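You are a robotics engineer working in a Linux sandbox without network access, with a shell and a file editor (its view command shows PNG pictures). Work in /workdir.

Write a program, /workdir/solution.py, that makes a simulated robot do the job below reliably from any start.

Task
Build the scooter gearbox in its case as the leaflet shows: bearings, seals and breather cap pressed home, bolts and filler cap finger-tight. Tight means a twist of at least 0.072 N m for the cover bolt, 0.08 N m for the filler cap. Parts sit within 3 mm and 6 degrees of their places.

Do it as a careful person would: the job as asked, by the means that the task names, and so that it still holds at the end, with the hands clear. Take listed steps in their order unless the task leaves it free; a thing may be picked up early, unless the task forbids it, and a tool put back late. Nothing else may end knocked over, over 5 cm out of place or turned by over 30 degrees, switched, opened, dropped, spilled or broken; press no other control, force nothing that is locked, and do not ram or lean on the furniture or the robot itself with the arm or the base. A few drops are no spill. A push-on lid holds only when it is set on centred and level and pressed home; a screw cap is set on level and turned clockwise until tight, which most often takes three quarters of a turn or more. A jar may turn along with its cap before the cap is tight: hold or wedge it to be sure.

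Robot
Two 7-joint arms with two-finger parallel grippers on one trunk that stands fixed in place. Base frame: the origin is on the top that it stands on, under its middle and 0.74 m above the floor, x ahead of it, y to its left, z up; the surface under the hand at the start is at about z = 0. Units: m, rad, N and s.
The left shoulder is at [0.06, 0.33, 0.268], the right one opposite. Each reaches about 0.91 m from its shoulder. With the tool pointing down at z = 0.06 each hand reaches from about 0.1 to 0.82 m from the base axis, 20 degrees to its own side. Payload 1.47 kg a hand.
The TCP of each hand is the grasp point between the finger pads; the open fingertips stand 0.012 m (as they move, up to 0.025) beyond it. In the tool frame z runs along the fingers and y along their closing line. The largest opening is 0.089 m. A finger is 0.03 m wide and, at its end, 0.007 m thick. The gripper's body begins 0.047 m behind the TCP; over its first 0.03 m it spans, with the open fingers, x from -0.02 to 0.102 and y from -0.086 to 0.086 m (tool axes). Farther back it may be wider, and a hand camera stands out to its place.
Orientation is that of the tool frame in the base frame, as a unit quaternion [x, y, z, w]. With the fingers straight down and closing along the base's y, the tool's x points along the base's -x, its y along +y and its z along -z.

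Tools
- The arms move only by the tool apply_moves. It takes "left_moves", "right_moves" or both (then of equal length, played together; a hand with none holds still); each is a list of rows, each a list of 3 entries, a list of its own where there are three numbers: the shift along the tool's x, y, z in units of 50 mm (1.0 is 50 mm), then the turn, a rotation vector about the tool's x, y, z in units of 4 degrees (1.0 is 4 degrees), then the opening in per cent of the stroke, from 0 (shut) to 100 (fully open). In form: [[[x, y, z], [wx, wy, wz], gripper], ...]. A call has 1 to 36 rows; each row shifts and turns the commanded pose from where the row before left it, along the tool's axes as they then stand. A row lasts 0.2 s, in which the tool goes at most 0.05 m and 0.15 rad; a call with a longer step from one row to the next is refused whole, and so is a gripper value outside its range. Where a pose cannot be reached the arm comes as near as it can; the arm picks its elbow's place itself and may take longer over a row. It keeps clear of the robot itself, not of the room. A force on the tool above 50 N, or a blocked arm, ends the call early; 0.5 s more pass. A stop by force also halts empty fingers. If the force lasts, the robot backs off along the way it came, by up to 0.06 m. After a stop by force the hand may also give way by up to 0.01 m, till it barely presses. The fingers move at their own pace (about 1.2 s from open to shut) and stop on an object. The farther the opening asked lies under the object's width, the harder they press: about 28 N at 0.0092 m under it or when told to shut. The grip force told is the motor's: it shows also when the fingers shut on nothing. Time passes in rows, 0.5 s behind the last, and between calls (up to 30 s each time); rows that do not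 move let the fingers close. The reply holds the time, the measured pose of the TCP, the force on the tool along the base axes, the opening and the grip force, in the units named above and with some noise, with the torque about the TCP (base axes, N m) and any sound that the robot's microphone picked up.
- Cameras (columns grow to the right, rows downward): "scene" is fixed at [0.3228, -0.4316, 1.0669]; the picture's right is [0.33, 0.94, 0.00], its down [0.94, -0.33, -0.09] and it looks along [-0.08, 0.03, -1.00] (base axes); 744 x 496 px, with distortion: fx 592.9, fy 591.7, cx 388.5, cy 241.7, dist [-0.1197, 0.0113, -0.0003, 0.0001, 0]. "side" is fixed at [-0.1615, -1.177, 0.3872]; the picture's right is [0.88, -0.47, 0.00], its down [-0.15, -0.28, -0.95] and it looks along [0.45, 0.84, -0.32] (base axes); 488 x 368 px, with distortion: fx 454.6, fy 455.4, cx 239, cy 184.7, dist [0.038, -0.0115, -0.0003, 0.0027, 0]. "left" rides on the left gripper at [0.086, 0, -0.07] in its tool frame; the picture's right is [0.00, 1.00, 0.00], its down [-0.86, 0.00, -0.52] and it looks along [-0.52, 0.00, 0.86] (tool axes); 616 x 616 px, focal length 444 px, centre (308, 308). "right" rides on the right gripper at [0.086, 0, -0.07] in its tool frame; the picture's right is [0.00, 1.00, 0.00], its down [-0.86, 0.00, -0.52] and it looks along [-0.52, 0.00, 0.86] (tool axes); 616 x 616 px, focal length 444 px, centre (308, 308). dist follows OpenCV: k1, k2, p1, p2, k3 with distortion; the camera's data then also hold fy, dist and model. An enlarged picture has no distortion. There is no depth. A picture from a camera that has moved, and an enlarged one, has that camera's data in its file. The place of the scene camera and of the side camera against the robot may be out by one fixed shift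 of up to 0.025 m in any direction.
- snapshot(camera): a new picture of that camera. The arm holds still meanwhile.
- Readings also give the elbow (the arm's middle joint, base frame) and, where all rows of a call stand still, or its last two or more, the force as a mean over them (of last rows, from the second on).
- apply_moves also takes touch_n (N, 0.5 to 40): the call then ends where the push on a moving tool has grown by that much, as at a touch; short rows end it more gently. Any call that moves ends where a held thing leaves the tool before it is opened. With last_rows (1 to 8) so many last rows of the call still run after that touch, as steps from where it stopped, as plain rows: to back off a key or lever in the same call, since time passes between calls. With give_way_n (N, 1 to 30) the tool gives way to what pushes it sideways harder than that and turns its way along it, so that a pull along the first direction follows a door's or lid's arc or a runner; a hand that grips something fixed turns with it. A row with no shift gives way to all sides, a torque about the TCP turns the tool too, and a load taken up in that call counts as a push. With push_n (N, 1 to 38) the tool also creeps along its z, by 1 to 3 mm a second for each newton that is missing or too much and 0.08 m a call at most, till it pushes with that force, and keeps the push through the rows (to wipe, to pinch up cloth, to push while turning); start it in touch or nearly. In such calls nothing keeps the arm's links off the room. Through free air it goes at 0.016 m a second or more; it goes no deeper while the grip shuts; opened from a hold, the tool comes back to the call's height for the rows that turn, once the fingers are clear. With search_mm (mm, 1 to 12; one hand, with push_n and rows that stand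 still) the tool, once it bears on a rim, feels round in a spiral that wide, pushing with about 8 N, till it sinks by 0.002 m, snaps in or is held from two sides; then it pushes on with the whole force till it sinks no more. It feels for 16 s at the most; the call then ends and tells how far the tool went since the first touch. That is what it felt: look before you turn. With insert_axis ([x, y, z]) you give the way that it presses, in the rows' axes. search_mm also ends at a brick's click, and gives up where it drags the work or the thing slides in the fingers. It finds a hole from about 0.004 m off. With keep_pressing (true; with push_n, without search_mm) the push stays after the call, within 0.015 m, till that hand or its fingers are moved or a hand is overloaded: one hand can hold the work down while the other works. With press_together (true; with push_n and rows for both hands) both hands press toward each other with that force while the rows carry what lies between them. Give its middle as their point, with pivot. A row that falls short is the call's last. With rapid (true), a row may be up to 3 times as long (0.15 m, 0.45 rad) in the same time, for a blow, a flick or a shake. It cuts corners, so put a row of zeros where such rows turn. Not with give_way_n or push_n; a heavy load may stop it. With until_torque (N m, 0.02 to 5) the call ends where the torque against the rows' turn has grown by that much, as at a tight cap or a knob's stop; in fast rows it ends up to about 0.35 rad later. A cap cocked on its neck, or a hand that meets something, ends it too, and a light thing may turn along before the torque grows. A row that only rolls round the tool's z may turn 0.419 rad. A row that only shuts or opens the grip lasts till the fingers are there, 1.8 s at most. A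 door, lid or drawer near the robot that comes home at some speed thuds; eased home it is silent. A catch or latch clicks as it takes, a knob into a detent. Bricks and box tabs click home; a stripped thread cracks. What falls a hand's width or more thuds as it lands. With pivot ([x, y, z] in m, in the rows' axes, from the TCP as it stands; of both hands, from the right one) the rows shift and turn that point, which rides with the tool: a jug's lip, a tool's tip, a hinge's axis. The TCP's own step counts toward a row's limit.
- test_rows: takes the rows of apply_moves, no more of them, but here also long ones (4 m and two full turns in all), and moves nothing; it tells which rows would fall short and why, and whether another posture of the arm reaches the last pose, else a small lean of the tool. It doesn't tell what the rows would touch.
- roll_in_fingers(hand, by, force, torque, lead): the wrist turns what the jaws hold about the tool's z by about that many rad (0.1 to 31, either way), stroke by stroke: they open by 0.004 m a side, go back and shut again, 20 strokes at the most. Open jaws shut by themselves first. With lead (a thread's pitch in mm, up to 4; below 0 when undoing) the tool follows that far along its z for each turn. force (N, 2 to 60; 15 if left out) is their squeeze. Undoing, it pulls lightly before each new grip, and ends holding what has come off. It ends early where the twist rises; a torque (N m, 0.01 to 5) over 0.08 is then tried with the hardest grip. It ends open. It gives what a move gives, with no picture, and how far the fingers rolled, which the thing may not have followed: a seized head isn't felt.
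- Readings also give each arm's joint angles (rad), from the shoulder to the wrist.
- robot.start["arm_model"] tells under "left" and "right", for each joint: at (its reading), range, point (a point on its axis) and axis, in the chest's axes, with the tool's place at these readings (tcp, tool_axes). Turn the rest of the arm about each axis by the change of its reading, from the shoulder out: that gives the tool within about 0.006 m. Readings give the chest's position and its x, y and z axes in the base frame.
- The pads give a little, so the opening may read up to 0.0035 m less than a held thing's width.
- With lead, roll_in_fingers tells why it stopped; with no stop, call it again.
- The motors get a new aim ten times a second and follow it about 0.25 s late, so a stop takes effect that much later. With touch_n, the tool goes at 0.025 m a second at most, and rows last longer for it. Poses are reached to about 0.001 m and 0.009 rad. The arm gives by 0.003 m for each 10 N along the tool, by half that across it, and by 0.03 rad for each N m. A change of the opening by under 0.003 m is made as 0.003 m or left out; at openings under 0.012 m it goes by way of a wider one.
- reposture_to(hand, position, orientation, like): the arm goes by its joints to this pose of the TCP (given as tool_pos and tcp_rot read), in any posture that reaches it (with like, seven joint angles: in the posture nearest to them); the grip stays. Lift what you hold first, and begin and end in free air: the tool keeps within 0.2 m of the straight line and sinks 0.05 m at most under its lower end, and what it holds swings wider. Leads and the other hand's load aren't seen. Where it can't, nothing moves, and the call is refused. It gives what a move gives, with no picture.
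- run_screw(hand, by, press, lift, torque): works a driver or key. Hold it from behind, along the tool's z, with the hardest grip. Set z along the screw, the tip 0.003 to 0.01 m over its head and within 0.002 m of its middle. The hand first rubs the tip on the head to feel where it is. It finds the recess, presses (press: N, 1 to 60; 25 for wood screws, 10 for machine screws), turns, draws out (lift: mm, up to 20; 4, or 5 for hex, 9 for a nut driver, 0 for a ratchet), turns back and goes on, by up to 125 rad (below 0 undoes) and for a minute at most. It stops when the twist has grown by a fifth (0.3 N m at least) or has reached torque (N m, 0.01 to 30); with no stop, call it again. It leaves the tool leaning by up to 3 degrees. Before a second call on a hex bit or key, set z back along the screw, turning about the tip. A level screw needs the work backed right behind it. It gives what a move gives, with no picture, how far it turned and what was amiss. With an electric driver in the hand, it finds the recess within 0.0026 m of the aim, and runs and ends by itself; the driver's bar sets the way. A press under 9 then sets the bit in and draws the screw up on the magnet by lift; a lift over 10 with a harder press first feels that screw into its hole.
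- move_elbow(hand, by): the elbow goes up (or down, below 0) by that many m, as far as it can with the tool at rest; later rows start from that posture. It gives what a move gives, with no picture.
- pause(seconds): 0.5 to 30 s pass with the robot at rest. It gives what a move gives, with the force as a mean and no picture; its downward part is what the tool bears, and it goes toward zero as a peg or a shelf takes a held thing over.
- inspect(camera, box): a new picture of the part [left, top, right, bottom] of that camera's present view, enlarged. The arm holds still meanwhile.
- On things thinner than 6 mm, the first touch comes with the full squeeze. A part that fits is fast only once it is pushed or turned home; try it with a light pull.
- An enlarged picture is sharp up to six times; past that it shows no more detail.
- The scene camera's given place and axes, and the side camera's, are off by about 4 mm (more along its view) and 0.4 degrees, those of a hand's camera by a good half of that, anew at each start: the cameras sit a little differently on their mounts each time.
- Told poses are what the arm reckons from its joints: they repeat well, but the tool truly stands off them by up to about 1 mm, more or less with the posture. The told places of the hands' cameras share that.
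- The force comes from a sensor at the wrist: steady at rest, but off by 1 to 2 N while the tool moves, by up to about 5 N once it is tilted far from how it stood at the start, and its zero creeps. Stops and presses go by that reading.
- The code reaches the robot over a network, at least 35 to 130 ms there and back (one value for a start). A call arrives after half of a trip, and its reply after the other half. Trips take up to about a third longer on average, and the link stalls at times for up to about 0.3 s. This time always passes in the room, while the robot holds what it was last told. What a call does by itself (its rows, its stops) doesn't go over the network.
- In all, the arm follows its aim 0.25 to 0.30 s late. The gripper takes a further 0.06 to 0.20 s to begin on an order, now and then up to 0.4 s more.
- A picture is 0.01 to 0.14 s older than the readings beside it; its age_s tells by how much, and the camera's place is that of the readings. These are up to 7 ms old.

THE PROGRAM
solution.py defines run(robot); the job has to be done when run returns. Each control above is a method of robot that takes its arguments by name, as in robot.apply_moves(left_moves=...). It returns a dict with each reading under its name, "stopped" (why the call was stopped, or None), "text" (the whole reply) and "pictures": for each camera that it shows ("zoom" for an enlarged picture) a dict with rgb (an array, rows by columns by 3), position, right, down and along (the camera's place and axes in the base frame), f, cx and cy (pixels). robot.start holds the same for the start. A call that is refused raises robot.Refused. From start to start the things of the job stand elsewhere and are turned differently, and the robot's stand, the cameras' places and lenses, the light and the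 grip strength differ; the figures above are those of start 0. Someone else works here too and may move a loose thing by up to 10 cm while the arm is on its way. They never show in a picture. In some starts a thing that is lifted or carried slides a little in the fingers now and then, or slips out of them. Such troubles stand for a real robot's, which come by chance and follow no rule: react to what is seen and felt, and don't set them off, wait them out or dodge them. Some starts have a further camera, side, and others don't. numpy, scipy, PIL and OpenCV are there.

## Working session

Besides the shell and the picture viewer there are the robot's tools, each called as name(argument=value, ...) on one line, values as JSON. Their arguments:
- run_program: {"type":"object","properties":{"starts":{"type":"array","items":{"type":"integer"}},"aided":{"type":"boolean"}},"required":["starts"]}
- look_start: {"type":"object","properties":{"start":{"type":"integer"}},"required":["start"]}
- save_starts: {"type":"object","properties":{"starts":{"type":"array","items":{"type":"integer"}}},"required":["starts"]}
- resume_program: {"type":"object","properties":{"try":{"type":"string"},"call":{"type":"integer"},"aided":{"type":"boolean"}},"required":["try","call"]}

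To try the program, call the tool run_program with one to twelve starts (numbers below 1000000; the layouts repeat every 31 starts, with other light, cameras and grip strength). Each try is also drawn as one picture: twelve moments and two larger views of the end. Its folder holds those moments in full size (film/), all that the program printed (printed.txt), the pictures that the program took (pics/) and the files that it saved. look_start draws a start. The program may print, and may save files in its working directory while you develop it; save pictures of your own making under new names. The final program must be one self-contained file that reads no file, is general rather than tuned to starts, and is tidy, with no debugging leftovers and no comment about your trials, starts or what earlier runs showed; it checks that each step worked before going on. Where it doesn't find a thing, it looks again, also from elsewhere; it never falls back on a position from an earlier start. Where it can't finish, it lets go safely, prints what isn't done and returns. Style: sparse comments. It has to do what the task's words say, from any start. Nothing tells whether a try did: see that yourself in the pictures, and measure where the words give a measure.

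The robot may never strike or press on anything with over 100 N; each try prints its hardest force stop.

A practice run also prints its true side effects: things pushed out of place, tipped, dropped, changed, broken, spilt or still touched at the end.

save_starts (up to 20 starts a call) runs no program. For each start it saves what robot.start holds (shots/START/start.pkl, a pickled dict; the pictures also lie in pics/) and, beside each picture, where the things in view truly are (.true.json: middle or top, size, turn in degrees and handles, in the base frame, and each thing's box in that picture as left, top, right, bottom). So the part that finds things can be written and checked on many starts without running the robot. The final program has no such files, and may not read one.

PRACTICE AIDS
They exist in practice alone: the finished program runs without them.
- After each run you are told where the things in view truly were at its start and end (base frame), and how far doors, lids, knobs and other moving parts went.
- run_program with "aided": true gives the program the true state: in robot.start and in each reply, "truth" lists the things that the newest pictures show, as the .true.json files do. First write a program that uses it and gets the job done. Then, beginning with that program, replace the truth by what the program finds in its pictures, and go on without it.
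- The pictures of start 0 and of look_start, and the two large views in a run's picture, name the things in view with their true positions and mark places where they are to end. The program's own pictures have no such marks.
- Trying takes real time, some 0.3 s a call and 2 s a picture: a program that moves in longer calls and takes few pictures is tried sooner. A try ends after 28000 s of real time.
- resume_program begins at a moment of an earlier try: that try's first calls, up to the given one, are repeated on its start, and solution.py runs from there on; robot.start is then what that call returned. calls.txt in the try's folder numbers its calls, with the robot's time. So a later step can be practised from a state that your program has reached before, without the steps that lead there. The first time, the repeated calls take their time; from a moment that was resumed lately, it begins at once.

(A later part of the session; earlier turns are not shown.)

```bash
cd /workdir && sed -n 62,76p src/c_vision.py; cat src/d_hand.py
```

```text
        """Size of a pixel at a point."""
        return carry(inverse(self.camera), point)[2] / self.f

    def foot(self, height):
        """Where the middle of the picture meets a level plane."""
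        camera = self.camera
        ray = camera[:3, :3] @ np.r_[(np.array(self.rgb.shape[1::-1]) / 2 - self.centre) / self.f, 1]
        return camera[:3, 3] + ray * (height - camera[2, 3]) / ray[2]

    def sighted(self, edges, place):
        """The edge points that can show in this picture: places, tangents and pixels."""
        if callable(edges):
            edges = edges(carry(inverse(place), self.camera[:3, 3]))
        points = carry(place, edges[:, :3])
        outward = edges[:, 3:5] @ place[:3, :2].T
# The arm

STROKE = 88.8
SHOULDER = np.array([60.0, -330.0, 268.0])
FLIPPING_PLACE = upright(260, -430, 250, 90 * DEG)
FLIPPED_REACH = 540.0
GIVE = np.array([0.14, 0.14, 0.3])  # mm for each N


def tip_reach(opening):
    """How far the fingertips stand beyond the TCP."""
    return float(np.interp(opening, (0, 13, 27, 40, 53, 71, 89), (24.2, 24.8, 24.8, 24.0, 22.5, 18.2, 12.1)))


def bearing_of(point):
    return np.arctan2(point[1] - SHOULDER[1], point[0] - SHOULDER[0])


def wrist_of(tool):
    return carry(tool, (0, 0, -247))


def span(tool):
    """Distance from the shoulder to the wrist's centre when the wrist is not flipped."""
    wrist = wrist_of(tool)
    return float(np.hypot(distance(wrist, SHOULDER) - 76, wrist[2] - SHOULDER[2]))


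def cramped(tool):
    """Whether the elbow would have to fold past its end for a pose, unless the wrist is flipped."""
    return span(tool) < 146


def wrist_angle(tool, flipped):
    return wrap(bearing_of(wrist_of(tool)) + (0.75 if flipped else np.pi) - yaw_of(tool))


def strain(tool):
    """How awkward a pose is for the arm; 100 or more if it is out of reach."""
    inward = distance(tool[:3, 3], SHOULDER) - distance(wrist_of(tool), SHOULDER)
    beyond = span(tool) > 610 or inward > 150 or abs(wrist_angle(tool, cramped(tool))) > 2.7
    return 100 * beyond + 2 * cramped(tool) + max(inward, 0) / 30


def drawn_back(tool, by):
    """A pose moved back, as steeply as a part between the fingers allows."""
    way = tool[:3, (0, 2)] @ tool[2, (0, 2)]
    return pose(by * way / np.linalg.norm(way)) @ tool


def off_the_base(tool, least=215):
    """A pose moved out from the arm's base so far that the hand can turn freely."""
    out = tool[:2, 3] - SHOULDER[:2]
    return pose((*out * max(least / np.linalg.norm(out) - 1, 0), 0)) @ tool


def at_height(tool, height):
    return pose((0, 0, height - tool[2, 3])) @ tool


def between(start, end, step):
    """Poses along a straight line, one for each row."""
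    shift, turn = end[:3, 3] - start[:3, 3], turn_of(inverse(start) @ end)
    count = int(max(np.linalg.norm(shift) / step, np.linalg.norm(turn) / 0.14)) + 1
    return [pose(shift * i / count) @ start @ pose(turn=turn * i / count) for i in range(1, count + 1)]


class Arm:
    def __init__(self, start, side):
        self.model = model = start["arm_model"][side]
        self.chest = pose(1000 * np.asarray(start["chest position"]))
        self.tool = pose(1000 * np.asarray(model["tcp"]), turn_of(np.transpose(model["tool_axes"])))
        self.limits = np.transpose(model["range"])[:, :6] + [[0.05], [-0.05]]

    def forward(self, joints):
        chain = self.chest
        for at, point, axis, angle in zip(self.model["at"], self.model["point"], self.model["axis"], joints):
            pivot = 1000 * np.asarray(point)
            chain = chain @ pose(pivot, np.asarray(axis) * (angle - at)) @ pose(-pivot)
        return chain @ self.tool

    def posture(self, tool, flipped):
        """Joint angles for a tool pose, with the elbow up."""
        seed = np.array([0.8, -0.5, -0.6, 2.5, 2.7, -1] if flipped else [0, -0.5, 0, 2.5, 0, 1])
        seed[0] += bearing_of(tool[:3, 3])

        def misfit(joints):
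            error = inverse(tool) @ self.forward([*joints, 0])
            return np.r_[error[:3, 3], 200 * (error[:3, 2] - (0, 0, 1)), (joints - seed) * (0.3, 0.3, 3, 0.3, 6, 0.3)]

        joints = least_squares(misfit, seed, bounds=self.limits, ftol=1e-3).x
        return np.r_[joints, yaw_of(inverse(self.forward([*joints, 0])) @ tool)]


class Hand:
    def __init__(self, robot, side):
        self.robot, self.side = robot, side
        self.reply = robot.start
        self.asked = STROKE
        self.arm = Arm(robot.start, side) if 'arm_model' in robot.start else dev_arm(side)
        self.mount = np.eye(4)
        self.lens = None
        self.aim = self.pose
        self.holds = 0.0
        self.left_at = None
        self.snapped = False

    def reading(self, name):
        return np.asarray(self.reply[f"{self.side}_{name}"], float)

    @property
    def pose(self):
        return pose(1000 * self.reading("tool_pos"), Rotation.from_quat(self.reading("tcp_rot")).as_rotvec())

    @property
    def xyz(self):
        return self.pose[:3, 3]

    @property
    def opening(self):
        return 1000 * float(self.reading("opening"))

    @property
    def tips(self):
        """Height of the fingertips."""
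        return self.xyz[2] - tip_reach(self.opening)

    @property
    def force(self):
        return self.reading("force")

    @property
    def twist(self):
        return float(self.reading("torque")[2])

    @property
    def flipped(self):
        return bool(abs(self.reading("joint angles")[4]) > np.pi / 2)

    def use(self, control, **arguments):
        """Calls a control; gives the reason if it was stopped."""
        self.reply = getattr(self.robot, control)(**arguments)
        self.snapped |= any(line.startswith("heard") and "snap" in line for line in self.reply["text"].splitlines())
        if self.holds:
            self.left_at = self.xyz
        if self.opening < self.holds - 4:
            self.aim, self.holds = self.pose, 0.0
            raise Trouble("the part slipped out of the fingers")
        if "out of reach" in self.reply["text"]:
            self.aim = self.pose
            raise Trouble("the arm cannot reach there")
        return self.reply["stopped"]

    def follow(self, path, **options):
        """Takes the commanded pose through a list of poses, one for each row."""
        grip = float(np.clip(100 * self.asked / STROKE, 0, 100))
        stopped = None
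        while path and not stopped:
            poses, path = [self.aim, *path[:36]], path[36:]
            steps = [inverse(a) @ b for a, b in zip(poses, poses[1:])]
            rows = [[list(np.round(step[:3, 3] / 50, 6)), list(np.round(turn_of(step) / (4 * DEG), 6)), grip]
                    for step in steps]
            stopped = self.use("apply_moves", **{f"{self.side}_moves": rows}, **options)
            self.aim = poses[-1]
        if stopped:
            self.aim = at_height(min(poses, key=lambda tool: apart(tool, self.pose, 50)), self.xyz[2])
        if np.linalg.norm(self.force) < 3 and apart(self.aim, self.pose, 100) > 2.5:
            self.aim = self.pose
        return stopped

    def stay(self, rows, **options):
        return self.follow([self.aim] * rows, **options)

    def line(self, target, step=40.0, rest=0, **options):
        return self.follow(between(self.aim, target, step) + [target] * rest, **options)

    def through(self, corners):
        legs = [leg for leg in zip([self.aim] + corners, corners) if not np.allclose(*leg, atol=1e-3)]
        return self.follow([tool for leg in legs for tool in between(*leg, 45)] + corners[-1:])

    def arc(self, target, least):
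        """Poses that lead round the arm's base to over a target, turning the way that the wrist allows."""
        first, last = off_the_base(self.aim, least), off_the_base(target, least)
        swing = wrap(bearing_of(last[:3, 3]) - bearing_of(first[:3, 3]))
        wrist = self.reading("joint angles")[6]
        turn = swing + wrist - wrap(wrist + swing - yaw_of(last) + yaw_of(first))
        lean = turn_of(inverse(level(0, 0, 0, turn) @ first) @ last)
        radii = [distance(tool[:3, 3], SHOULDER) for tool in (first, last)]
        length = np.hypot(max(radii) * swing, radii[1] - radii[0])
        corners = []
        for share in np.linspace(0, 1, int(max(length / 42, abs(turn) / 0.13)) + 2):
            corner = level(0, 0, 0, share * turn) @ first @ pose(turn=share * lean)
            spoke = level(*SHOULDER, bearing_of(first[:3, 3]) + share * swing)
            corner[:3, 3] = carry(spoke, (np.interp(share, (0, 1), radii), 0, 0))
            corners.append(corner)
        return [self.aim, *corners, target]

    def shift(self, x=0.0, y=0.0, z=0.0, **options):
        return self.line(pose((x, y, z)) @ self.aim, **options)

    def rise_to(self, height, **options):
        if self.aim[2, 3] < height - 1:
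            return self.shift(z=height - self.aim[2, 3], **options)
        return None

    def grip(self, opening):
        self.asked, self.holds = opening, 0.0
        self.stay(2)

    def roll(self, by, lead):
        """Screws clockwise, stroke by stroke; gives how far, and whether the twist rose."""
        self.holds = 0.0
        stopped = self.use("roll_in_fingers", hand=self.side, by=by, force=15, torque=0.1, lead=lead)
        self.aim, self.asked = self.pose, self.opening
        return float(self.reply["fingers rolled"]), bool(stopped)

    def bear_down(self, force):
        """Builds up a straight push, cancelling the side force that the arm's give brings."""
        for _ in range(8):
            wanting = force - self.force[2]
            if wanting < 1.5 or self.shift(*GIVE * (*self.force[:2], -min(wanting + 1, 13)), step=1.5):
                break

    def ease(self):
        """Takes the strain off the tool without moving it."""
        if np.linalg.norm(self.aim[:3, 3] - self.xyz) > 1.2:
            self.line(pose(self.xyz - self.aim[:3, 3]) @ self.aim, step=3)

    def swing(self, target, flipped):
        """Goes through free air by the joints, in stages if the robot finds no way in one."""
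        for stages in (1, 4, 8):
            try:
                way = np.linspace(self.reading("joint angles"), self.arm.posture(target, flipped), stages + 1)[1:]
                for tool, joints in zip([*map(self.arm.forward, way[:-1]), target], way):
                    stopped = self.use("reposture_to", hand=self.side, position=list(tool[:3, 3] / 1000),
                                       orientation=list(Rotation.from_matrix(tool[:3, :3]).as_quat()), like=list(joints))
                    self.aim = self.pose if stopped else tool
                    if stopped:
                        raise Trouble("the arm met something on its way")
                return
            except self.robot.Refused:
                continue
        self.line(target)

    def travel(self, target, flipped=False):
        if distance(self.xyz, SHOULDER) < 210:
            self.line(off_the_base(self.aim))
        if flipped != self.flipped:
            self.swing(FLIPPING_PLACE, self.flipped)
            self.swing(FLIPPING_PLACE, flipped)
        self.swing(off_the_base(target), flipped)
        if distance(target[:3, 3], SHOULDER) < 215:
            self.line(target)

    def view(self, box=None):
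        """Takes a picture. Once the lens's place on the hand is known, the picture is tied to the last reading."""
        if box is None:
            picture = self.robot.snapshot(camera=self.side)["pictures"][self.side]
        else:
            picture = self.robot.inspect(camera=self.side, box=[int(v) for v in box])["pictures"]["zoom"]
        view = View(picture, self.pose, self.mount)
        if self.lens is not None:
            view.told = self.pose @ self.lens
        return view

    def view_of(self, points, margin):
        """An enlarged picture that takes in the points and a margin round them."""
        local = (carry(inverse(self.pose), np.atleast_2d(points)) - LENS) @ LENS_AXES
        depth = np.maximum(local[:, 2:], 20)
        uv = PIXELS / 2 + FOCAL * local[:, :2] / depth
        low, high = (uv - FOCAL * margin / depth).min(0), (uv + FOCAL * margin / depth).max(0)
        size = int(np.clip((high - low).max(), PIXELS / 6 + 1, PIXELS))
        left, top = np.clip((low + high - size) / 2, 0, PIXELS - size).astype(int)
        return self.view((left, top, left + size, top + size))
```

```bash
cd /workdir && cat src/e_bench.py src/z_dev.py
```

```text
# The table

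KIT = {CASE: 1, COVER: 1, GASKET: 1, FINAL_GEAR: 1, COUNTERSHAFT: 1, LARGE_BEARING: 1, MEDIUM_BEARING: 1,
       SMALL_BEARING: 1, OUTPUT_SEAL: 1, INPUT_SEAL: 1, FILLER: 1, WASHER: 1, BOLT: 4, DOWEL: 2, BREATHER: 1,
       OUTPUT_SHAFT: 1, INPUT_SHAFT: 1}
OUTLOOKS = ((100, -680, 0), (255, -690, 0), (410, -670, 0), (410, -410, 15), (320, -420, 90), (400, -160, 110),
            (170, -150, 180))
TRAVEL_HEIGHT = 210.0


def outline(kind, place):
    """Discs (x, y, radius, top) that cover a thing."""
    discs = [(0, 0, z, radius) for radius, z in kind.profile]
    if kind.period > np.pi:
        discs = [(*centre, 0, LUG) for centre in BOLT_HOLES + DOWEL_HOLES]
        discs += [(*centre, -38 if kind is CASE else 0, radius + WALL) for centre, radius in CAVITY]
    if kind is COVER:
        discs += [(*INPUT, 12, 18), (*OUTPUT, 12, 21), (*NIPPLE, 12, 7)]
    if kind is CASE:
        discs += [(*point[:3], WALL / 2) for point in contour(WALL / 2, 0)[::2]]
        discs += [(x, y, -54, 35) for x in (-83, -42, 0, 42, 83) for y in (-36, 36)]
    x, y, z = carry(place, np.array(discs)[:, :3]).T
    return np.c_[x, y, np.array(discs)[:, 3], z]


@cache
def hull(opening):
    """Points that fill the gripper and the wrist, in the tool's frame."""
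    half = opening / 2
    slices = ((-15, 15, half + 7, 0), (-11, 11, half + 14, 8), (-15, 15, half + 7, 20), (-20, 20, half + 24, 38),
              (-20, 20, half + 42, 48), (18, 102, 50, 68), (-45, 45, 60, 95), (-45, 45, 45, 140), (-50, 50, 50, 200))
    return np.array([(x, y, tip_reach(opening) - back) for first, last, width, back in slices
                     for x in np.linspace(first, last, 7) for y in np.linspace(-width, width, 9)])


def room(tool, opening, discs):
    """The narrowest gap between the gripper and the discs; a gap above a disc counts fourfold."""
    points = carry(tool, hull(round(opening)))
    discs = discs[discs[:, 3] > points[:, 2].min() - 10]
    gaps = np.maximum(cdist(points[:, :2], discs[:, :2]) - discs[:, 2], 4 * (points[:, 2:] - discs[:, 3]))
    return float(gaps.min(initial=99))


def leeway_of(kind, place, discs):
    """The narrowest gap between a part and the discs."""
    foot = min(carry(place, circle(kind.radius, z)[:, :3])[:, 2].min() for z in (0, -kind.height))
    aside = np.linalg.norm(discs[:, :2] - place[:2, 3], axis=1) - discs[:, 2] - kind.radius - kind.height * np.sin(tilt_of(place))
    return float(np.maximum(aside, foot - discs[:, 3]).min())


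class Bench:
    """Keeps track of where the case and the loose parts are."""

    def __init__(self, hand):
        self.hand = hand
        self.case = None
        self.layer = (CASE, CASE.top)
        self.built_up = CASE.top
        self.wanted = dict(KIT)
        self.loose = []
        self.fitted = []
        self.stands = []
        self.last_seen = {}

    def go_over(self, tool, flipped=False, height=TRAVEL_HEIGHT):
        """Goes to a pose from above."""
        hand = self.hand
        turn = np.linalg.norm(turn_of(inverse(hand.pose) @ tool))
        if distance(hand.xyz, tool[:3, 3]) > 40 or turn > 0.2 or flipped != hand.flipped:
            hand.rise_to(height)
            hand.travel(at_height(tool, max(height, tool[2, 3])), flipped)
        else:
            hand.rise_to(tool[2, 3])
        hand.line(tool, rest=1)

    def carry_to(self, tool, flipped, kind, held):
        """Takes a held part to a pose, level and as low as is safe."""
        hand = self.hand
        if flipped != hand.flipped:
            return self.go_over(tool, flipped)
        way = hand.arc(tool, 215 if kind.radius < 50 else 260)
        discs = self.obstacles(max(way, key=lambda corner: corner[0, 3]))[:-1]
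        for height in np.arange(max(tool[2, 3], hand.aim[2, 3]), 300, 8):
            way = [at_height(corner, height) for corner in way]
            if min(min(room(at_height(corner, height - 10), hand.opening, discs), leeway_of(kind, corner @ held, discs))
                   for corner in way) > 14:
                break
        dbg("carry", height, height - tool[2, 3])
        if hand.through(way + [tool]):
            raise Trouble(f"the {kind.name} met something on its way")

    def watch(self, x, y, yaw, short):
        """Holds the camera high and so far short of a spot; gives the place of the lens."""
        tool = upright(0, 0, 0, yaw, -15 * DEG)
        lens = np.array([x - short * np.cos(yaw), y - short * np.sin(yaw), 350])
        self.go_over(pose(lens - carry(tool, LENS)) @ tool)
        return lens

    def overlook(self, x, y, yaw, kinds):
        """What shows from an outlook: the kind, score and pose of each part, and the point it was seen from."""
        lens = self.watch(x, y, yaw, 35)
        for left in (0, 226):
            view = self.hand.view((left, 0, left + 390, 390))
            for kind in kinds:
                for score, place in search(view, kind):
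                    if score > 0.45 and place[1, 3] < 10:
                        if kind is WASHER:
                            place = best_turn(view, RAILS, place, np.pi)[1]
                        yield kind, score, level(*place[:2, 3], kind.top, yaw_of(place)), lens

    def behind_case(self, point, eye):
        sight = [eye + (point - eye) * (eye[2] - z) / (eye[2] - point[2]) for z in (point[2], max(point[2], 70))]
        return self.case is not None and beyond_cavity(carry(inverse(self.case), sight)).min() < WALL

    def taken(self, point, radius):
        """Whether a known thing lies at a point."""
        discs = np.vstack([outline(*thing) for thing in self.loose + self.fitted] + [(0, 1e3, 0, 0)])
        return (np.linalg.norm(discs[:, :2] - point[:2], axis=1) < discs[:, 2] + min(radius, 20) - 3).any()

    def places(self, kind):
        return [place for other, place in self.loose if other is kind]

    def forget(self, place):
        self.loose = [thing for thing in self.loose if thing[1] is not place]

    def survey(self, shift=0.0):
        """Finds all loose parts anew, the larger and clearer ones first."""
        self.loose = []
        kinds = [kind for kind in KIT if self.wanted[kind]]
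        found = [entry for x, y, yaw in OUTLOOKS for entry in self.overlook(x + shift, y + shift, yaw * DEG, kinds)]
        for kind, _, place, eye in sorted(found, key=lambda entry: (kinds.index(entry[0]), -entry[1])):
            point = place[:3, 3]
            if (len(self.places(kind)) < self.wanted[kind] and not self.behind_case(point, eye)
                    and not self.taken(point, kind.radius)):
                self.loose.append((kind, place))
                self.last_seen[kind] = point
                if kind is CASE:
                    self.case = place
        dbg("missing", [(kind.name, self.wanted[kind] - len(self.places(kind))) for kind in KIT if len(self.places(kind)) < self.wanted[kind]])

    def calibrate(self):
        """Finds the camera's true place on the hand by turning the wrist over the case."""
        hand, (x, y, _) = self.hand, self.where(CASE)[:3, 3]
        hand.mount[:] = np.eye(4)
        yaws = bearing_of((x, y)) + np.array([45, 135, 225, 315]) * DEG
        self.go_over(upright(x, y, 235, yaws[0]))
        views = []
        for height, yaw in zip([235] * 4 + [130] * 4, [*yaws, *yaws[::-1]]):
            hand.line(upright(x, y, height, yaw), rest=1)
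            views.append(hand.view())
        places = [place for view in views[:4] for _, place in search(view, CASE, level(x, y, CASE.top), 30)[:1]]
        if len(places) < 4:
            raise Trouble("the case does not show from all sides")
        case = level(*np.mean(places, 0)[:2, 3], CASE.top, yaw_of(places[0]))
        offsets = [(case - place)[:3, 3] @ view.camera[:3, :3] for view, place in zip(views, places)]
        hand.mount[:] = hand.mount @ pose(np.mean(offsets, 0))
        for count, reaches in ((4, (3, 2, 1, 0.5)), (8, (1.5, 1, 0.6))):
            case, share = fit(views[:count], CASE.edges, case, (5, 5, 0.01, 0.005, 0.005, 0.03), reaches,
                              (3, 3, 5, 0.01, 0.01, 1e-6))
        dbg("calibrated", share, hand.mount[:3, 3], turn_of(hand.mount) / DEG)
        if share < 0.35:
            raise Trouble("the views of the case disagree")
        self.forget(self.where(CASE))
        self.case, self.fitted, self.wanted[CASE] = case, [(CASE, case)], 0
        lens = np.mean([inverse(view.tool) @ view.told for view in views], 0)
        hand.lens = pose(lens[:3, 3], turn_of(lens))

    def note_stands(self):
        ends = [self.where(kind)[:2, 3] for kind in (INPUT_SHAFT, OUTPUT_SHAFT)]
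        self.stands = [(*at, 25, 16) for at in np.linspace(*ends, 7)]
        self.stands += [(*place[:2, 3], 21, 16) for place in self.places(BOLT)]

    def where(self, kind):
        """The pose of the nearest loose part of a kind; looks round again if one is missing."""
        for shift in (0, 50, -50):
            if len(self.places(kind)) < (1 if shift else self.wanted[kind]):
                self.survey(shift)
        if self.case is None:
            raise GiveUp("the case is nowhere to be seen")
        if not self.places(kind):
            return self.hunt(kind, self.last_seen.get(kind, self.case[:3, 3]))
        return min(self.places(kind), key=lambda place: distance(place[:3, 3], SHOULDER))

    def peer(self, spot, turn, short):
        """Points the camera down at a spot, from a side that is turned against the way to the arm's base."""
        x, y = off_the_base(level(min(spot[0], 420), np.clip(spot[1], -760, -90), 0), 230)[:2, 3]
        self.watch(x, y, bearing_of((x, y)) + np.pi + turn * DEG, short)

    def sightings(self, kind, spot):
        """Close views of what may be a stray part near a spot, each with the poses that suit it best."""
        look, lowest = kind.fallen, min(kind.radius, kind.height / 2)
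        heights = [lowest] + [kind.top - kind.height / 2] * (kind.top - kind.height / 2 > lowest + 8)
        if beyond_cavity(carry(inverse(self.case), (*spot, 0))) < 90:
            heights += [lowest + 24, lowest + 46, lowest + 68]
        view = self.hand.view_of([(*spot, z) for z in heights], 65 + kind.size)

        def same_spot(a, b):
            return distance(*view.project([kind.middle(a), kind.middle(b)])) * view.grain(a[:3, 3]) < 0.8 * kind.size

        others = [place for other, place in self.loose + self.fitted if other is kind]
        found = [(score, place) for z in heights for score, place in search_fallen(view, look, level(*spot, z), 60)
                 if not any(same_spot(place, other) for other in others)]
        for guess in leading(found, 6 if kind.profile else 1, same_spot):
            close = self.hand.view_of(kind.middle(guess), kind.size + 12)
            guesses = search_fallen(close, look, level(*kind.middle(guess)), 12)
            fits = settle([close], look, leading(guesses, 8, lambda a, b: a[:3, 2] @ b[:3, 2] > 0.95))
            dbg("sighting", kind.middle(guess), *[(round(s, 2), round(tilt_of(p) / DEG)) for s, p in fits[:3]])
            if fits and fits[0][0] > 0.4:
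                yield close, [place for _, place in fits[:3]]

    def examine(self, kind, spot, turn):
        """The pose of a stray part near a spot, if two views from different sides agree on one."""
        self.peer(spot, turn, 0)
        sightings, look = list(self.sightings(kind, spot)), kind.fallen
        for side in (-turn, 0) if sightings else ():
            self.peer(spot, side, 130)
            fits = []
            for close, guesses in sightings:
                other = self.hand.view_of(kind.middle(guesses[0]), kind.size + 15)
                fits += settle([close, other], look, [along_sight(close, other, look, guess) for guess in guesses])[:1]
                dbg("second", kind.middle(fits[-1][1]), fits[-1][0], tilt_of(fits[-1][1]) / DEG)
            score, place = max(fits, key=lambda entry: entry[0])
            if score > 0.45:
                return place
        return None

    def hunt(self, kind, near):
        """Finds a part that may lie in any attitude, beginning near a point."""
        steps = np.array(sorted(product(range(-2, 3), repeat=2), key=np.linalg.norm))
        for turn, shift in ((80, 0), (-80, 55)):
            for spot in near[:2] + shift + 110 * steps:
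                if -80 < spot[0] < 560 and -850 < spot[1] < 20 and distance(spot, SHOULDER) > 40:
                    place = self.examine(kind, spot, turn)
                    if place is not None:
                        if kind.topple <= 90 and tilt_of(place) > 90 * DEG:
                            place = place @ pose((0, 0, -kind.height), (np.pi, 0, 0))
                        return place
        raise GiveUp(f"the {kind.name} is nowhere to be seen")

    def obstacles(self, place):
        """Discs for all that stands round a place, the arm's base last; the leaflet stands close behind the parts."""
        discs = [outline(*thing) for thing in self.loose + self.fitted] + self.stands
        back = max(place[0, 3] + 40, self.case[0, 3] + 235)
        discs += [(back + 1000 + 0.3 * z, place[1, 3], 1000, z + 20) for z in range(0, 200, 20)]
        return np.vstack(discs + [(0, 0, 1e4, -1), (*SHOULDER[:2], 83, 400)])
import sys, time, json, pickle, base64, zlib
np.set_printoptions(precision=2, suppress=True, linewidth=200)
LOG = open('log.txt', 'w')
def fmt(a):
    if isinstance(a, (float, np.floating)): return f'{a:.2f}'
    return str(a)
ERR = open('err.txt', 'w')
def dbg(*a):
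    if a and isinstance(a[0], str) and a[0] == 'err': ERR.write(f'{SPY[0].n} ' + ' '.join(f'{x:.2f}' for x in np.r_[a[1], a[2]]) + '\n'); ERR.flush(); return
    LOG.write('   ' + ' '.join(fmt(x) for x in a) + '\n'); LOG.flush()
JOINTS = []
TRUTH = open('truth.jsonl', 'w')
class Spy:
    def __init__(self, robot, n):
        self._r, self.n = robot, n
        self.start, self.Refused = robot.start, robot.Refused
    def __getattr__(self, name):
        def call(**k):
            try: r = getattr(self._r, name)(**k)
            except self.Refused as e:
                LOG.write(f'{self.n} {name} REFUSED {e}\n'); raise
            self.n += 1
            if name in ('inspect', 'snapshot') and r.get('truth'):
                TRUTH.write(json.dumps(dict(n=self.n, t=[(t['name'], t['centre'], t['yaw'], t['tilt'], t['foot_top_z']) for t in r['truth']])) + '\n'); TRUTH.flush()
            s = f'{self.n} {name[:6]}'
            for key, v in k.items():
                if key.endswith('_moves'):
                    s += f' {key[0]}{len(v)} d={np.round(50*np.sum([x[0] for x in v],0),1)} w={np.round(4*np.sum([x[1] for x in v],0),1)} g={v[-1][2]*.888:.1f}'
                elif key not in ('position', 'orientation', 'like', 'hand', 'camera'): s += f' {key}={v}'
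            if 'right_tool_pos' in r and name not in ('inspect', 'snapshot'):
                R = Rotation.from_quat(r['right_tcp_rot']).as_matrix()
                s += f" -> t={r['t']:.0f} p={np.round(1000*np.array(r['right_tool_pos']),1)} yaw={yaw_of(R)/DEG:.1f} tilt={np.round(R[:2,2]/DEG,1)} F={np.round(r['right_force'],1)} T={np.round(r['right_torque'],2)} o={1000*r['right_opening']:.1f}/{r['right_grip_force']:.0f}"
                if JOINTS: s += f" q={np.round(r['right_joint angles'],2)}"
            if r.get('stopped'): s += " STOP " + r['stopped'].replace('the force on the tool changed by as much as was asked', 'touch').split('; the commanded pose now')[0]
            extra = [l for l in r['text'].split('\n') if l.strip() and not l.startswith(('t:', 'left_', 'right_', 'chest', 'truth', 'stopped')) and 'joints allow' not in l]
            if name not in ('inspect', 'snapshot') and extra: s += ' || ' + ' '.join(extra)[:400]
            LOG.write(s + '\n'); LOG.flush()
            return r
        return call
KINDS = {k.name: k for k in KIT}
def freeze(f):
    b = f.bench
    d = dict(holds=f.hand.holds, lens=f.hand.lens, aim=f.hand.aim, mount=f.hand.mount, asked=f.hand.asked, held=f.held, kind=f.kind and f.kind.name,
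             loose=[(k.name, p) for k, p in b.loose], wanted={k.name: n for k, n in b.wanted.items()},
             bench={k: v for k, v in vars(b).items() if k not in ('hand', 'loose', 'wanted')},
             own={k: v for k, v in vars(f).items() if k not in ('hand', 'bench', 'kind', 'held', 'other')})
    d['bench']['layer'] = (b.layer[0].name, b.layer[1]); d['left_at'] = f.hand.left_at
    d['bench']['fitted'] = [(k.name, p) for k, p in b.fitted]; d['bench']['last_seen'] = {k.name: p for k, p in b.last_seen.items()}
    return base64.b64encode(zlib.compress(pickle.dumps(d, 2))).decode()
def thaw(f, text):
    d = pickle.loads(zlib.decompress(base64.b64decode(text))); b = f.bench
    f.hand.lens = d.get('lens', pose((85.3, -0.39, -69.68), np.array([.05, .145, .087]) * DEG) @ pose(turn=Rotation.from_matrix(LENS_AXES).as_rotvec()))
    f.hand.holds = d.get('holds', 0.0); f.hand.aim = d['aim']; f.hand.mount[:] = d['mount']; f.hand.asked = d['asked']; f.held = d['held']; f.kind = KINDS.get(d['kind'])
    b.loose = [(KINDS[k], p) for k, p in d['loose']]; b.wanted = {KINDS[k]: n for k, n in d['wanted'].items()}
    vars(b).update(d['bench']); vars(f).update(d['own'])
    b.layer = (KINDS.get(b.layer[0], b.layer[0]), b.layer[1]); f.hand.left_at = d.get('left_at')
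    b.fitted = [(KINDS[k], p) for k, p in b.fitted]; b.last_seen = {KINDS[k]: p for k, p in b.last_seen.items()}
    if not b.fitted:
        b.forget(b.places(CASE)[0]); b.wanted[CASE] = 0; b.fitted = [(CASE, b.case)]
        left = dict(b.wanted)
        for seat in SEATS:
            if left[seat.kind] < KIT[seat.kind]: left[seat.kind] += 1; b.fitted.append((seat.kind, b.case @ level(*seat.spot, seat.height - CASE.top)))
        if b.places(INPUT_SHAFT) and b.places(OUTPUT_SHAFT): b.note_stands()
def mark(f, name):
    f.hand.stay(1)
    with open('state.jsonl', 'a') as o: o.write(json.dumps(dict(name=name, call=f.hand.robot.n, state=freeze(f))) + '\n')
    LOG.write(f'===== {name} at call {f.hand.robot.n}\n'); LOG.flush()
def begin(robot):
    f = Fitter(Spy(robot, RESUME['call'] if RESUME else 0))
    if RESUME: thaw(f, RESUME['state'])
    SPY.append(f.hand.robot)
    return f
def save(view, name, items=(), scale=1):
    im = np.ascontiguousarray(view.rgb[..., ::-1])
    im = cv2.resize(im, None, fx=scale, fy=scale, interpolation=cv2.INTER_CUBIC)
    for edges, place in items:
        for u in view.sighted(edges, place)[2]:
            cv2.circle(im, tuple(np.round(((u + .5) * scale - .5) * 16).astype(int)), 12, (0, 255, 0), -1, cv2.LINE_AA, 4)
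    cv2.imwrite(name + '.jpg', im)
_fit = fit
SPY = []
BEST = {}
def fit(views, edges, start, *a, **k):
    r = _fit(views, edges, start, *a, **k)
    if len(views) <= 2 and not (len(a) > 1 and a[1] == (3, 1.5)) and SPY and r[1] > BEST.get(SPY[0].n, -1):
        BEST[SPY[0].n] = r[1]
        save(views[0], f'fit_{SPY[0].n:04d}', [(edges, r[0])])
        with open('fits.jsonl', 'a') as o: o.write(json.dumps(dict(n=SPY[0].n, kind=[k.name for k in KIT if k.edges is edges], by=sys._getframe(1).f_code.co_name, start=start.tolist(), found=r[0].tolist(), share=r[1], told=views[0].told.tolist(), tool=views[0].tool.tolist(), mount=views[0].mount.tolist(), others=[v.told.tolist() for v in views[1:]])) + '\n')
    return r

def tr(f, *names):
    for t in f.hand.robot.snapshot(camera='right').get('truth', []):
        if any(n in t['name'] for n in names): dbg('T', t['name'], t['centre'], t['yaw'], t['tilt'], t['foot_top_z'])

START0 = {'arm_model': {'left': {'at': [0.71681, -0.08762, 0.23143, 1.73817, 0.02007, 1.48842, -2.19545], 'range': [[-3.05433, 3.05433], [-2.02458, 2.05949], [-3.05433, 3.05433], [-0.05236, 3.15905], [-3.05433, 3.05433], [-1.65806, 3.10669], [-3.05433, 3.05433]], 'point': [[0.06, 0.33, 0.0], [0.06, 0.33, 0.0], [0.0407, 0.3468, 0.2919], [0.0711, 0.3043, 0.2964], [0.2733, 0.0214, 0.3455], [0.2733, 0.0214, 0.3455], [0.3178, -0.0402, 0.2486]], 'axis': [[0.0, 0.0, -1.0], [0.657, 0.7539, 0.0], [0.066, -0.0575, -0.9962], [0.8118, 0.5836, 0.0201], [-0.5831, 0.8083, 0.0819], [0.811, 0.5851, 0.0], [-0.0003, 0.0003, 1.0]], 'slides': [False, False, False, False, False, False, False], 'tcp': [0.3178, -0.0403, 0.0988], 'tool_axes': [[-1.0, -0.0003, -0.0003], [-0.0003, 1.0, -0.0003], [0.0003, -0.0003, -1.0]]}, 'right': {'at': [-1.5139, -0.2618, -0.03246, 1.97885, -0.0082, 1.42593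, 1.59994], 'range': [[-3.05433, 3.05433], [-2.02458, 2.05949], [-3.05433, 3.05433], [-0.05236, 3.15905], [-3.05433, 3.05433], [-1.65806, 3.10669], [-3.05433, 3.05433]], 'point': [[0.06, -0.33, 0.0], [0.06, -0.33, 0.0], [0.0557, -0.2543, 0.283], [0.0569, -0.305, 0.2966], [0.0656, -0.655, 0.3234], [0.0656, -0.655, 0.3234], [0.0676, -0.7308, 0.2263]], 'axis': [[0.0, 0.0, 1.0], [0.9984, 0.0569, 0.0], [-0.0147, 0.2584, 0.9659], [0.9996, 0.0256, 0.0084], [0.0265, -0.989, -0.1458], [0.9996, 0.0267, 0.0003], [0.0003, 0.0015, -1.0]], 'slides': [False, False, False, False, False, False, False], 'tcp': [0.0677, -0.7306, 0.0765], 'tool_axes': [[-1.0, 0.0024, -0.0003], [0.0024, 1.0, 0.0015], [0.0003, 0.0015, -1.0]]}}, 'chest position': [-0.0, -0.0001, 0.2678]}
def dev_arm(side): return Arm(START0, side)

FUSE = [None]
_follow = Hand.follow
def follow(self, path, **options):
    """Forced drops for practice: the fingers open after so many rows of a carry."""
    if FUSE[0] is None or not self.holds: return _follow(self, path, **options)
    if len(path) + 2 < FUSE[0] and sys._getframe(2).f_code.co_name != 'line_up':
        FUSE[0] -= len(path) + 2
        return _follow(self, path, **options)
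    cut = int(np.clip(FUSE[0] - 1, 0, len(path) - 1)); FUSE[0] = None
    path = list(path[:cut + 3]) + [path[min(cut + 2, len(path) - 1)]] * 2
    poses = [self.aim] + path
    rows = [[list(np.round(s[:3, 3] / 50, 6)), list(np.round(turn_of(s) / (4 * DEG), 6)), 0.0 if i < cut else min(100.0, (self.holds + 12) / .888)]
            for i, s in enumerate(inverse(a) @ b for a, b in zip(poses, poses[1:]))]
    holds, self.holds = self.holds, 0.0
    self.use('apply_moves', right_moves=rows[:36]); self.aim = self.pose
    self.use('apply_moves', right_moves=[[[0, 0, 0], [0, 0, 0], min(100.0, (holds + 12) / .888)]] * 3)
    self.asked = self.opening
    dbg('DROPPED', poses[min(cut + 2, len(poses) - 1)][:3, 3])
    self.holds = 999; self.stay(1)
Hand.follow = follow
def dice(robot):
    return np.random.default_rng(zlib.crc32(robot.start['pictures']['scene']['rgb'].tobytes()))
```

```bash
cd /workdir && sed -n 1,330p src/f_job.py
```

```text
# The job

@dataclass(frozen=True)
class Grasp:
    """The fingertips go depth below the part's top and close on width, at a spot and in one of the turns."""
    depth: float
    width: float
    turns: tuple = tuple(range(0, 360, 10))
    spot: tuple = (0.0, 0.0)
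    play: float = 12.0


@dataclass(frozen=True)
class Seat:
    """Where a part belongs: a spot on the case's plan and the height of its top.

    The hand comes turned by turn degrees against the case. On its way down the part passes gates: at each it may
    catch at the first height over its home and is through at the second. It is lowered to stop over its home, or
    until it bears with limit N. It is then let go, pressed with the fingers opened to press, or screwed with a lead.
    """
    kind: Kind
    spot: tuple
    height: float
    turn: float
    gates: tuple
    stop: float
    limit: float = 6.0
    press: float = None
    lead: float = None

    def takes(self, place, home):
        """Whether a part with that pose needs no more than its pressing or screwing."""
        proud = self.gates[-1][1] if self.lead or self.press is not None else 2
        return distance(place[:3, 3], home[:3, 3]) < 2.5 and place[2, 3] < home[2, 3] + proud + 0.5 and tilt_of(place) < 5 * DEG


GRASPS = {
    LARGE_BEARING: Grasp(6.5, 39.6), MEDIUM_BEARING: Grasp(6, 34.6), SMALL_BEARING: Grasp(5.5, 31.6),
    OUTPUT_SHAFT: Grasp(28, 16.6), INPUT_SHAFT: Grasp(28, 14.7), COUNTERSHAFT: Grasp(10.5, 14.7),
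    FINAL_GEAR: Grasp(8.5, 30), WASHER: Grasp(4.5, 26, (90, 270)), DOWEL: Grasp(12.5, 12),
    GASKET: Grasp(5, 6.3, (-4, 176), (-3.5, -49.3)), COVER: Grasp(-1.5, 42.2, (90, 270), OUTPUT),
    BOLT: Grasp(6.5, 13, tuple(range(30, 360, 60)), play=10),
    OUTPUT_SEAL: Grasp(5, 32), INPUT_SEAL: Grasp(5, 26), BREATHER: Grasp(9, 14.5),
    FILLER: Grasp(8, 24.5, tuple(range(0, 360, 20))),
}
SEATS = (
    Seat(SMALL_BEARING, INPUT, 25.7, 0, ((8, 5.5),), 4.3, press=0),
    Seat(MEDIUM_BEARING, COUNTER, 26.7, 180, ((8, 5),), 3.8, press=0),
    Seat(LARGE_BEARING, OUTPUT, 27.7, 180, ((8, 4.5),), 3.3, press=0),
    Seat(OUTPUT_SHAFT, OUTPUT, 112, 180, ((8, 2),), 0),
    Seat(INPUT_SHAFT, INPUT, 100, 0, ((8, 2),), 0),
    Seat(COUNTERSHAFT, COUNTER, 71, 180, ((14, 10.5), (8, 2)), 0),
    Seat(FINAL_GEAR, OUTPUT, 65, 180, ((69, 64.5), (20, 15), (3, 2.5)), -1),
    Seat(WASHER, COUNTER, 60, 180, ((13, 6),), 4),
    Seat(DOWEL, DOWEL_HOLES[0], 73.6, 285, ((8, 6.5),), 3, 13, press=0),
    Seat(DOWEL, DOWEL_HOLES[1], 73.6, 105, ((8, 6.5),), 3, 13, press=0),
    Seat(GASKET, (0, 0), 65.3, 0, ((10, 7.5),), 5, 2),
    Seat(COVER, (0, 0), 71.1, 0, ((47, 41), (35, 29), (9, 1.8)), -1.5, 8),
    *(Seat(BOLT, hole, 82, turn, ((25, 20), (11, 10.5)), 6, 4, lead=1.25)
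      for hole, turn in zip(BOLT_HOLES, (205, 230, 215, 265))),
    Seat(OUTPUT_SEAL, OUTPUT, 88.4, 180, ((32.6, 27), (5, 3.8)), 1.5, press=19.5),
    Seat(INPUT_SEAL, INPUT, 88.4, 180, ((20.6, 15), (5, 3.8)), 1.5, press=17.5),
    Seat(BREATHER, NIPPLE, 89.5, 270, ((8.3, 5.5),), 1, press=0),
    Seat(FILLER, FILLER_HOLE, 88.6, 180, ((7, 6.1),), 2.5, 4, lead=1.5),
)
PROBES = ((0, 0), (0.9, 0), (-0.9, 0), (0, 0.9), (0, -0.9), (1.8, 0), (-1.8, 0), (1.2, 1.5), (-1.2, -1.5),
          (1.2, -1.5), (-1.2, 1.5))
SLIDE = (1.5, 0.3, 3, 2.5 * DEG, 5 * DEG, 2 * DEG)
ODD_PLAY = 8.0
TIGHT = 0.12  # N m


def grasp_pose(kind, place, yaw, above=0.0):
    grasp = GRASPS[kind]
    tilt = tilt_of(place)
    lean = np.cross((0, 0, 1), place[:3, 2]) / np.sinc(tilt / np.pi) * (4 * DEG < tilt < 90 * DEG)
    return pose(carry(place, (*grasp.spot, -grasp.depth)), lean) @ upright(0, 0, tip_reach(grasp.width) + above, yaw)


@cache
def odd_holds(kind):
    """Other ways to hold a part: a merit, the tool's pose in the part's frame, and the part's pose when set down.

    It is set down upright if the hold allows, or so nearly that it rights itself, or else on its side.
    """
    grasp, holds = GRASPS[kind], []
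    tip = tip_reach(grasp.width)
    axis = np.linspace((0, 0, 0), (0, 0, -kind.height), 4 * kind.height)
    pad = np.array([(x, grasp.width / 2, tip - back) for x in range(-15, 16, 2) for back in range(0, 36, 2)])
    body = np.vstack([circle(*corner)[:, :3] for corner in kind.profile])
    rests = []
    for tilt in (0, *(() if kind.raised or kind is BOLT else (8, -8, 16, -16)), *((90, -90) if kind.height > 1.5 * kind.radius else ())):
        tilted = pose(turn=(0, tilt * DEG, 0)) @ pose((0, 0, kind.height / 2))
        rests.append((min(abs(tilt) / 8, 8), pose((0, 0, -kind.height - carry(tilted, body)[:, 2].min())) @ tilted))
    for lean, side, bite, at in product(range(-150, 151, 10), (-12, -9, 0, 9, 12), (1, 2.5, 4, 6, 9), (0.3, 0.6, 1)):
        tool = pose((0, 0, -at * grasp.depth), (0, np.pi - lean * DEG, 0)) @ pose((side, 0, bite - tip))
        x, _, z = carry(inverse(tool), axis).T
        covered = kind.height * np.mean((abs(x) < 14) & (z < tip - 0.7) & (z > tip - 30))
        if covered < min(3.5, 0.4 * kind.height) or within(kind.profile, carry(tool, pad) - (0, 0, 1.5), 1).any():
            continue
        costs = [(cost + 3 * (np.pi - tilt_of(rest @ tool)) ** 2, rest) for cost, rest in rests
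                 if carry(rest @ tool, hull(round(grasp.width)))[:, 2].min() > -kind.height - 0.5 and (rest @ tool)[2, 2] < -0.45]
        if costs:
            cost, rest = min(costs, key=lambda entry: entry[0])
            holds.append((min(covered, 10) / 2 + min(bite, 4) / 2 - abs(side) / 10 - cost, tool, rest))
    return holds


def nearest_turn(kind, place, yaw):
    """The yaw nearest to the given one at which the fingers suit a part."""
    if kind.period:
        yaw += min(wrap(yaw_of(place) + np.array(GRASPS[kind].turns) * DEG - yaw), key=abs)
    return yaw


def leeway(kind, across, along, tilt):
    return across, across, along, tilt, tilt, 0.05 if kind.period else 1e-3


class Fitter:
    def __init__(self, robot):
        self.hand = Hand(robot, "right")
        self.bench = Bench(self.hand)
        self.kind = None
        self.origin = None
        self.held = None
        self.seen = None
        self.clearness = 0.0
        self.free = None
        self.home = None
        self.released = False
        self.missed = []

    # Taking a part

    def at_seat(self, seat, turn):
        """The hand's pose at a seat; a part that fits only one way is held with that turn."""
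        home = self.bench.case @ level(*seat.spot, seat.height - CASE.top)
        return grasp_pose(seat.kind, home, yaw_of(home) + (turn if seat.kind.period > np.pi else seat.turn * DEG))

    def promise(self, tool, opening, discs):
        """The room for the open fingers on their way to a pose; less if they missed the part with such a grip."""
        gap = min(room(drawn_back(tool, by), opening, discs) for by in (0, 20))
        return gap - 20 * any(apart(tool, other, 15) < 7 for other in self.missed)

    def best_grip(self, seat, place):
        """The best usual grip: its promise, the tool's pose, and a posture in which the wrist need not flip with it."""
        kind, grasp, discs = seat.kind, GRASPS[seat.kind], self.bench.obstacles(place)
        start, end = grasp_pose(kind, place, 0), self.at_seat(seat, 0)
        flipped = cramped(start) or cramped(end) and distance(start[:3, 3], SHOULDER) < FLIPPED_REACH
        grips = []
        for turn in np.array(grasp.turns) * DEG:
            tool = grasp_pose(kind, place, yaw_of(place) + turn)
            wrists = [wrist_angle(tool, flipped), wrist_angle(self.at_seat(seat, turn), flipped or cramped(end))]
            promise = min(self.promise(tool, grasp.width + grasp.play, discs), 15)
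            grips.append((promise - abs(wrists[0] - wrists[1]) - 100 * np.maximum(np.abs(wrists) - 2.5, 0).sum(), promise, tool))
        _, promise, tool = max(grips, key=lambda grip: grip[0])
        return promise - 100 * (tilt_of(place) > 35 * DEG), tool, flipped

    def odd_grip(self, kind, place):
        """The best other grip: its promise, the tool's pose, and the part's pose when set down."""
        discs, grips, best = self.bench.obstacles(place), [], (-100, -100, None, None)
        discs = discs[np.linalg.norm(discs[:, :2] - place[:2, 3], axis=1) < discs[:, 2] + 300]
        for turn, (merit, hold, rest) in product(range(0, 360, 10), odd_holds(kind)):
            spin = level(0, 0, 0, turn * DEG + np.arctan2(place[2, 1], place[2, 0]))
            tool = place @ spin @ hold
            if tool[2, 2] < -0.45 and abs(tool[2, 1]) < 0.6:
                grips.append((merit - 2 * (1 + tool[2, 2]) - 4 * abs(tool[2, 1]), tool, spin, rest))
        for merit, tool, spin, rest in sorted(grips, key=lambda grip: -grip[0]):
            if merit - strain(tool) + 12 > best[0]:
                promise = min(self.promise(tool, GRASPS[kind].width + ODD_PLAY, discs), 6)
                best = max(best, (merit - strain(tool) + 2 * promise, promise, tool, rest @ inverse(spin)), key=lambda grip: grip[0])
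        return best[1:]

    def look_closely(self, kind, place):
        """The pose of a loose part as seen from just above it."""
        view = self.hand.view_of(carry(place, ((0, 0, 0), (0, 0, -kind.height))), kind.radius + 14)
        found, share = measure(view, kind, place, 14, leeway(kind, 2, 0.1, 0.004))
        dbg("look", kind.name, found[:3, 3] - place[:3, 3], found[2, 3] - kind.top, share)
        if share < 0.4:
            raise Trouble(f"the {kind.name} is no longer where it was")
        return found

    def hover(self, kind, tool, flipped, play):
        """Brings the open hand to above a pose."""
        grasp = GRASPS[kind]
        self.hand.asked = grasp.width + play
        self.bench.go_over(drawn_back(tool, grasp.depth + (45 if kind.radius < 50 else 110)), flipped)

    def pick(self, seat, known):
        """Takes a part with its usual grip; one that does not lie well for that is set right instead."""
        hand, kind = self.hand, seat.kind
        self.bench.forget(known)
        if self.missed:
            hand.left_at = known[:3, 3]
        promise, tool, flipped = self.best_grip(seat, known)
        dbg("usual", promise, tilt_of(known) / DEG)
        if kind.profile and (promise < (-4 if hand.left_at is None else 1.5) or len(self.missed) > 3):
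            other, *grip = self.odd_grip(kind, known)
            dbg("odd", other, *grip)
            if other > promise or other > 0:
                self.set_right(kind, known, *grip)
                raise Trouble(f"the {kind.name} had to be set right")
        if promise < -80:
            raise GiveUp(f"the {kind.name} lies where the fingers cannot take it")
        self.missed.append(tool)
        self.hover(kind, tool, flipped, GRASPS[kind].play)
        place = self.look_closely(kind, known)
        yaw = nearest_turn(kind, place, yaw_of(tool))
        self.origin = self.origin or (place, yaw)
        self.close_on(kind, grasp_pose(kind, place, yaw))
        self.learn_hold(kind, place)
        self.lift()

    def close_on(self, kind, tool):
        hand, grasp = self.hand, GRASPS[kind]
        if not hand.line(drawn_back(tool, abs(grasp.depth) + 12), step=15, touch_n=5):
            hand.line(tool, step=3, rest=1, touch_n=5)
        if hand.xyz[2] > tool[2, 3] + 2.5:
            raise Trouble(f"the fingers met something beside the {kind.name}")
        hand.grip(0)
        dbg("grip", hand.opening, hand.xyz - tool[:3, 3], hand.force)
        if abs(hand.opening - grasp.width) > 2.5:
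            raise Trouble(f"the fingers missed the {kind.name}")
        self.kind = kind

    def lift(self):
        self.hand.holds = self.hand.opening
        self.hand.shift(z=25, step=5)
        self.missed.clear()

    def learn_hold(self, kind, place):
        """Measures the gripped part while it still rests, so that its height is known."""
        hand = self.hand
        view = hand.view_of(carry(place, kind.edges[:, :3]), 8)
        resting, self.clearness = fit([view], kind.edges, place, leeway(kind, 2, 0.01, 0.02), (2, 1, 0.5, 0.25))
        seen, share = fit([view], kind.edges, resting, leeway(kind, 1, 1, 0.02))
        self.held, self.seen = inverse(hand.pose) @ resting, inverse(hand.pose) @ seen
        dbg("ref", (inverse(hand.pose) @ place)[:3, 3], self.held[:3, 3], self.seen[:3, 3], self.seen[:2, 2] / DEG, self.clearness, share)
        if self.clearness < 0.25:
            raise Trouble(f"the fingers have no proper hold of the {kind.name}")

    def check_hold(self):
        """Measures how the part has shifted in the fingers."""
        if self.seen is None:
            return
        hand, kind = self.hand, self.kind
        expected = hand.pose @ self.seen
        view = hand.view_of(carry(expected, kind.edges[:, :3]), 8)
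        reaches = (4, 2, 1, 0.5, 0.25) if kind.radius > 50 else (1, 0.5, 0.25)
        place, share = fit([view], kind.edges, expected, leeway(kind, 1, 1, 0.02), reaches)
        if share < 0.85 * self.clearness:
            guesses = search_about(view, kind, expected, hand.pose @ pose((0, 0, 21)), SLIDE)
            other, better = max((fit([view], kind.edges, guess, leeway(kind, 1, 1, 0.04)) for guess in guesses),
                                key=lambda entry: entry[1])
            dbg("wide", share, better)
            if better > 1.15 * share:
                place, share = other, better
        seen = inverse(hand.pose) @ place
        shift = (seen - self.seen)[:3, 3]
        sight = (self.seen[:3, 3] - LENS) / np.linalg.norm(self.seen[:3, 3] - LENS)
        dbg("hold", self.held[:3, 3], shift, np.cross(shift, sight)[1], seen[:2, 2] / DEG, share)
        if share < 0.45 * self.clearness:
            raise Trouble(f"the {kind.name} sits badly in the fingers")
        if kind.radius < 50 and abs(np.cross(shift, sight)[1]) < 0.35:
            # Distance from the lens is the least sure, so it is kept unless the part has moved across the picture.
            shift -= sight * (shift @ sight)
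            seen[:3, 3] = self.seen[:3, 3] + shift
        self.held = pose(self.held[:3, 3] + shift, turn_of(seen)) if kind.radius < 50 else seen
        self.seen = seen

    # Setting it in

    def locate(self):
        """Measures the case anew from where the hand now is, by its uppermost layer."""
        kind, height = self.bench.layer
        place = self.bench.case @ level(0, 0, height - CASE.top)
        found, share = fit([self.hand.view()], kind.edges, place, (1, 1, 0.5, 0.002, 0.002, 0.003), (1.5, 0.7, 0.35))
        dbg("locate", found[:3, 3] - place[:3, 3], (yaw_of(found) - yaw_of(place)) / DEG, share)
        return (found if share > 0.25 else place) @ level(0, 0, CASE.top - height)

    def holding_at(self, home, yaw, above=0.0):
        """The tool pose that holds the part level over its home; a round part is turned so that the hand has yaw."""
        if self.kind.period < np.pi:
            home = level(*home[:3, 3], yaw - yaw_of(inverse(self.held)))
        return pose((0, 0, above)) @ home @ inverse(self.held)

    def over(self, home):
        """How far the held part is above its home."""
        return (self.hand.pose @ self.held)[2, 3] - home[2, 3]

    def take_to(self, place, yaw, above):
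        tool = self.holding_at(place, yaw)
        flipped = cramped(tool) or self.hand.flipped and abs(wrist_angle(tool, True)) < 2.7
        self.bench.carry_to(pose((0, 0, above)) @ tool, flipped, self.kind, self.held)

    def bring(self, seat, yaw):
        """Brings the held part to just short of its seat and measures both; gives the part's pose when home."""
        hand, bench = self.hand, self.bench
        offset = level(*seat.spot, seat.height - CASE.top)
        home = bench.case @ offset
        self.take_to(home, yaw, bench.built_up + self.kind.height + 16 - seat.height)
        self.check_hold()
        if tilt_of(self.held) < 175 * DEG:
            raise Trouble(f"the {self.kind.name} hangs askew in the fingers")
        home = self.locate() @ offset
        if hand.line(self.holding_at(home, yaw, seat.gates[0][0] + 5), step=15, rest=1, touch_n=6):
            raise Trouble(f"the {self.kind.name} met something above its seat")
        self.check_hold()
        return self.locate() @ offset

    def line_up(self, tool):
        """Goes to a pose just short of a gate and makes sure that the part's foot is centred there."""
        hand, foot = self.hand, carry(self.held, (0, 0, -self.kind.height))
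        aim = tool
        for _ in range(4):
            if hand.line(aim, step=3, touch_n=6):
                break
            miss = carry(hand.pose, foot) - carry(tool, foot)
            dbg("lined", miss)
            if np.hypot(*miss[:2]) < 0.4:
                break
            aim = pose(miss * (-0.5, -0.5, 0)) @ aim
            hand.shift(z=3)

    def feed(self, home, stop, limit):
        """Lowers the part in small steps, giving way sideways, until it is down to stop over its home or it bears."""
        hand, free = self.hand, self.free
        for _ in range(int(self.over(home) - stop) + 8):
            push = hand.force - free
```

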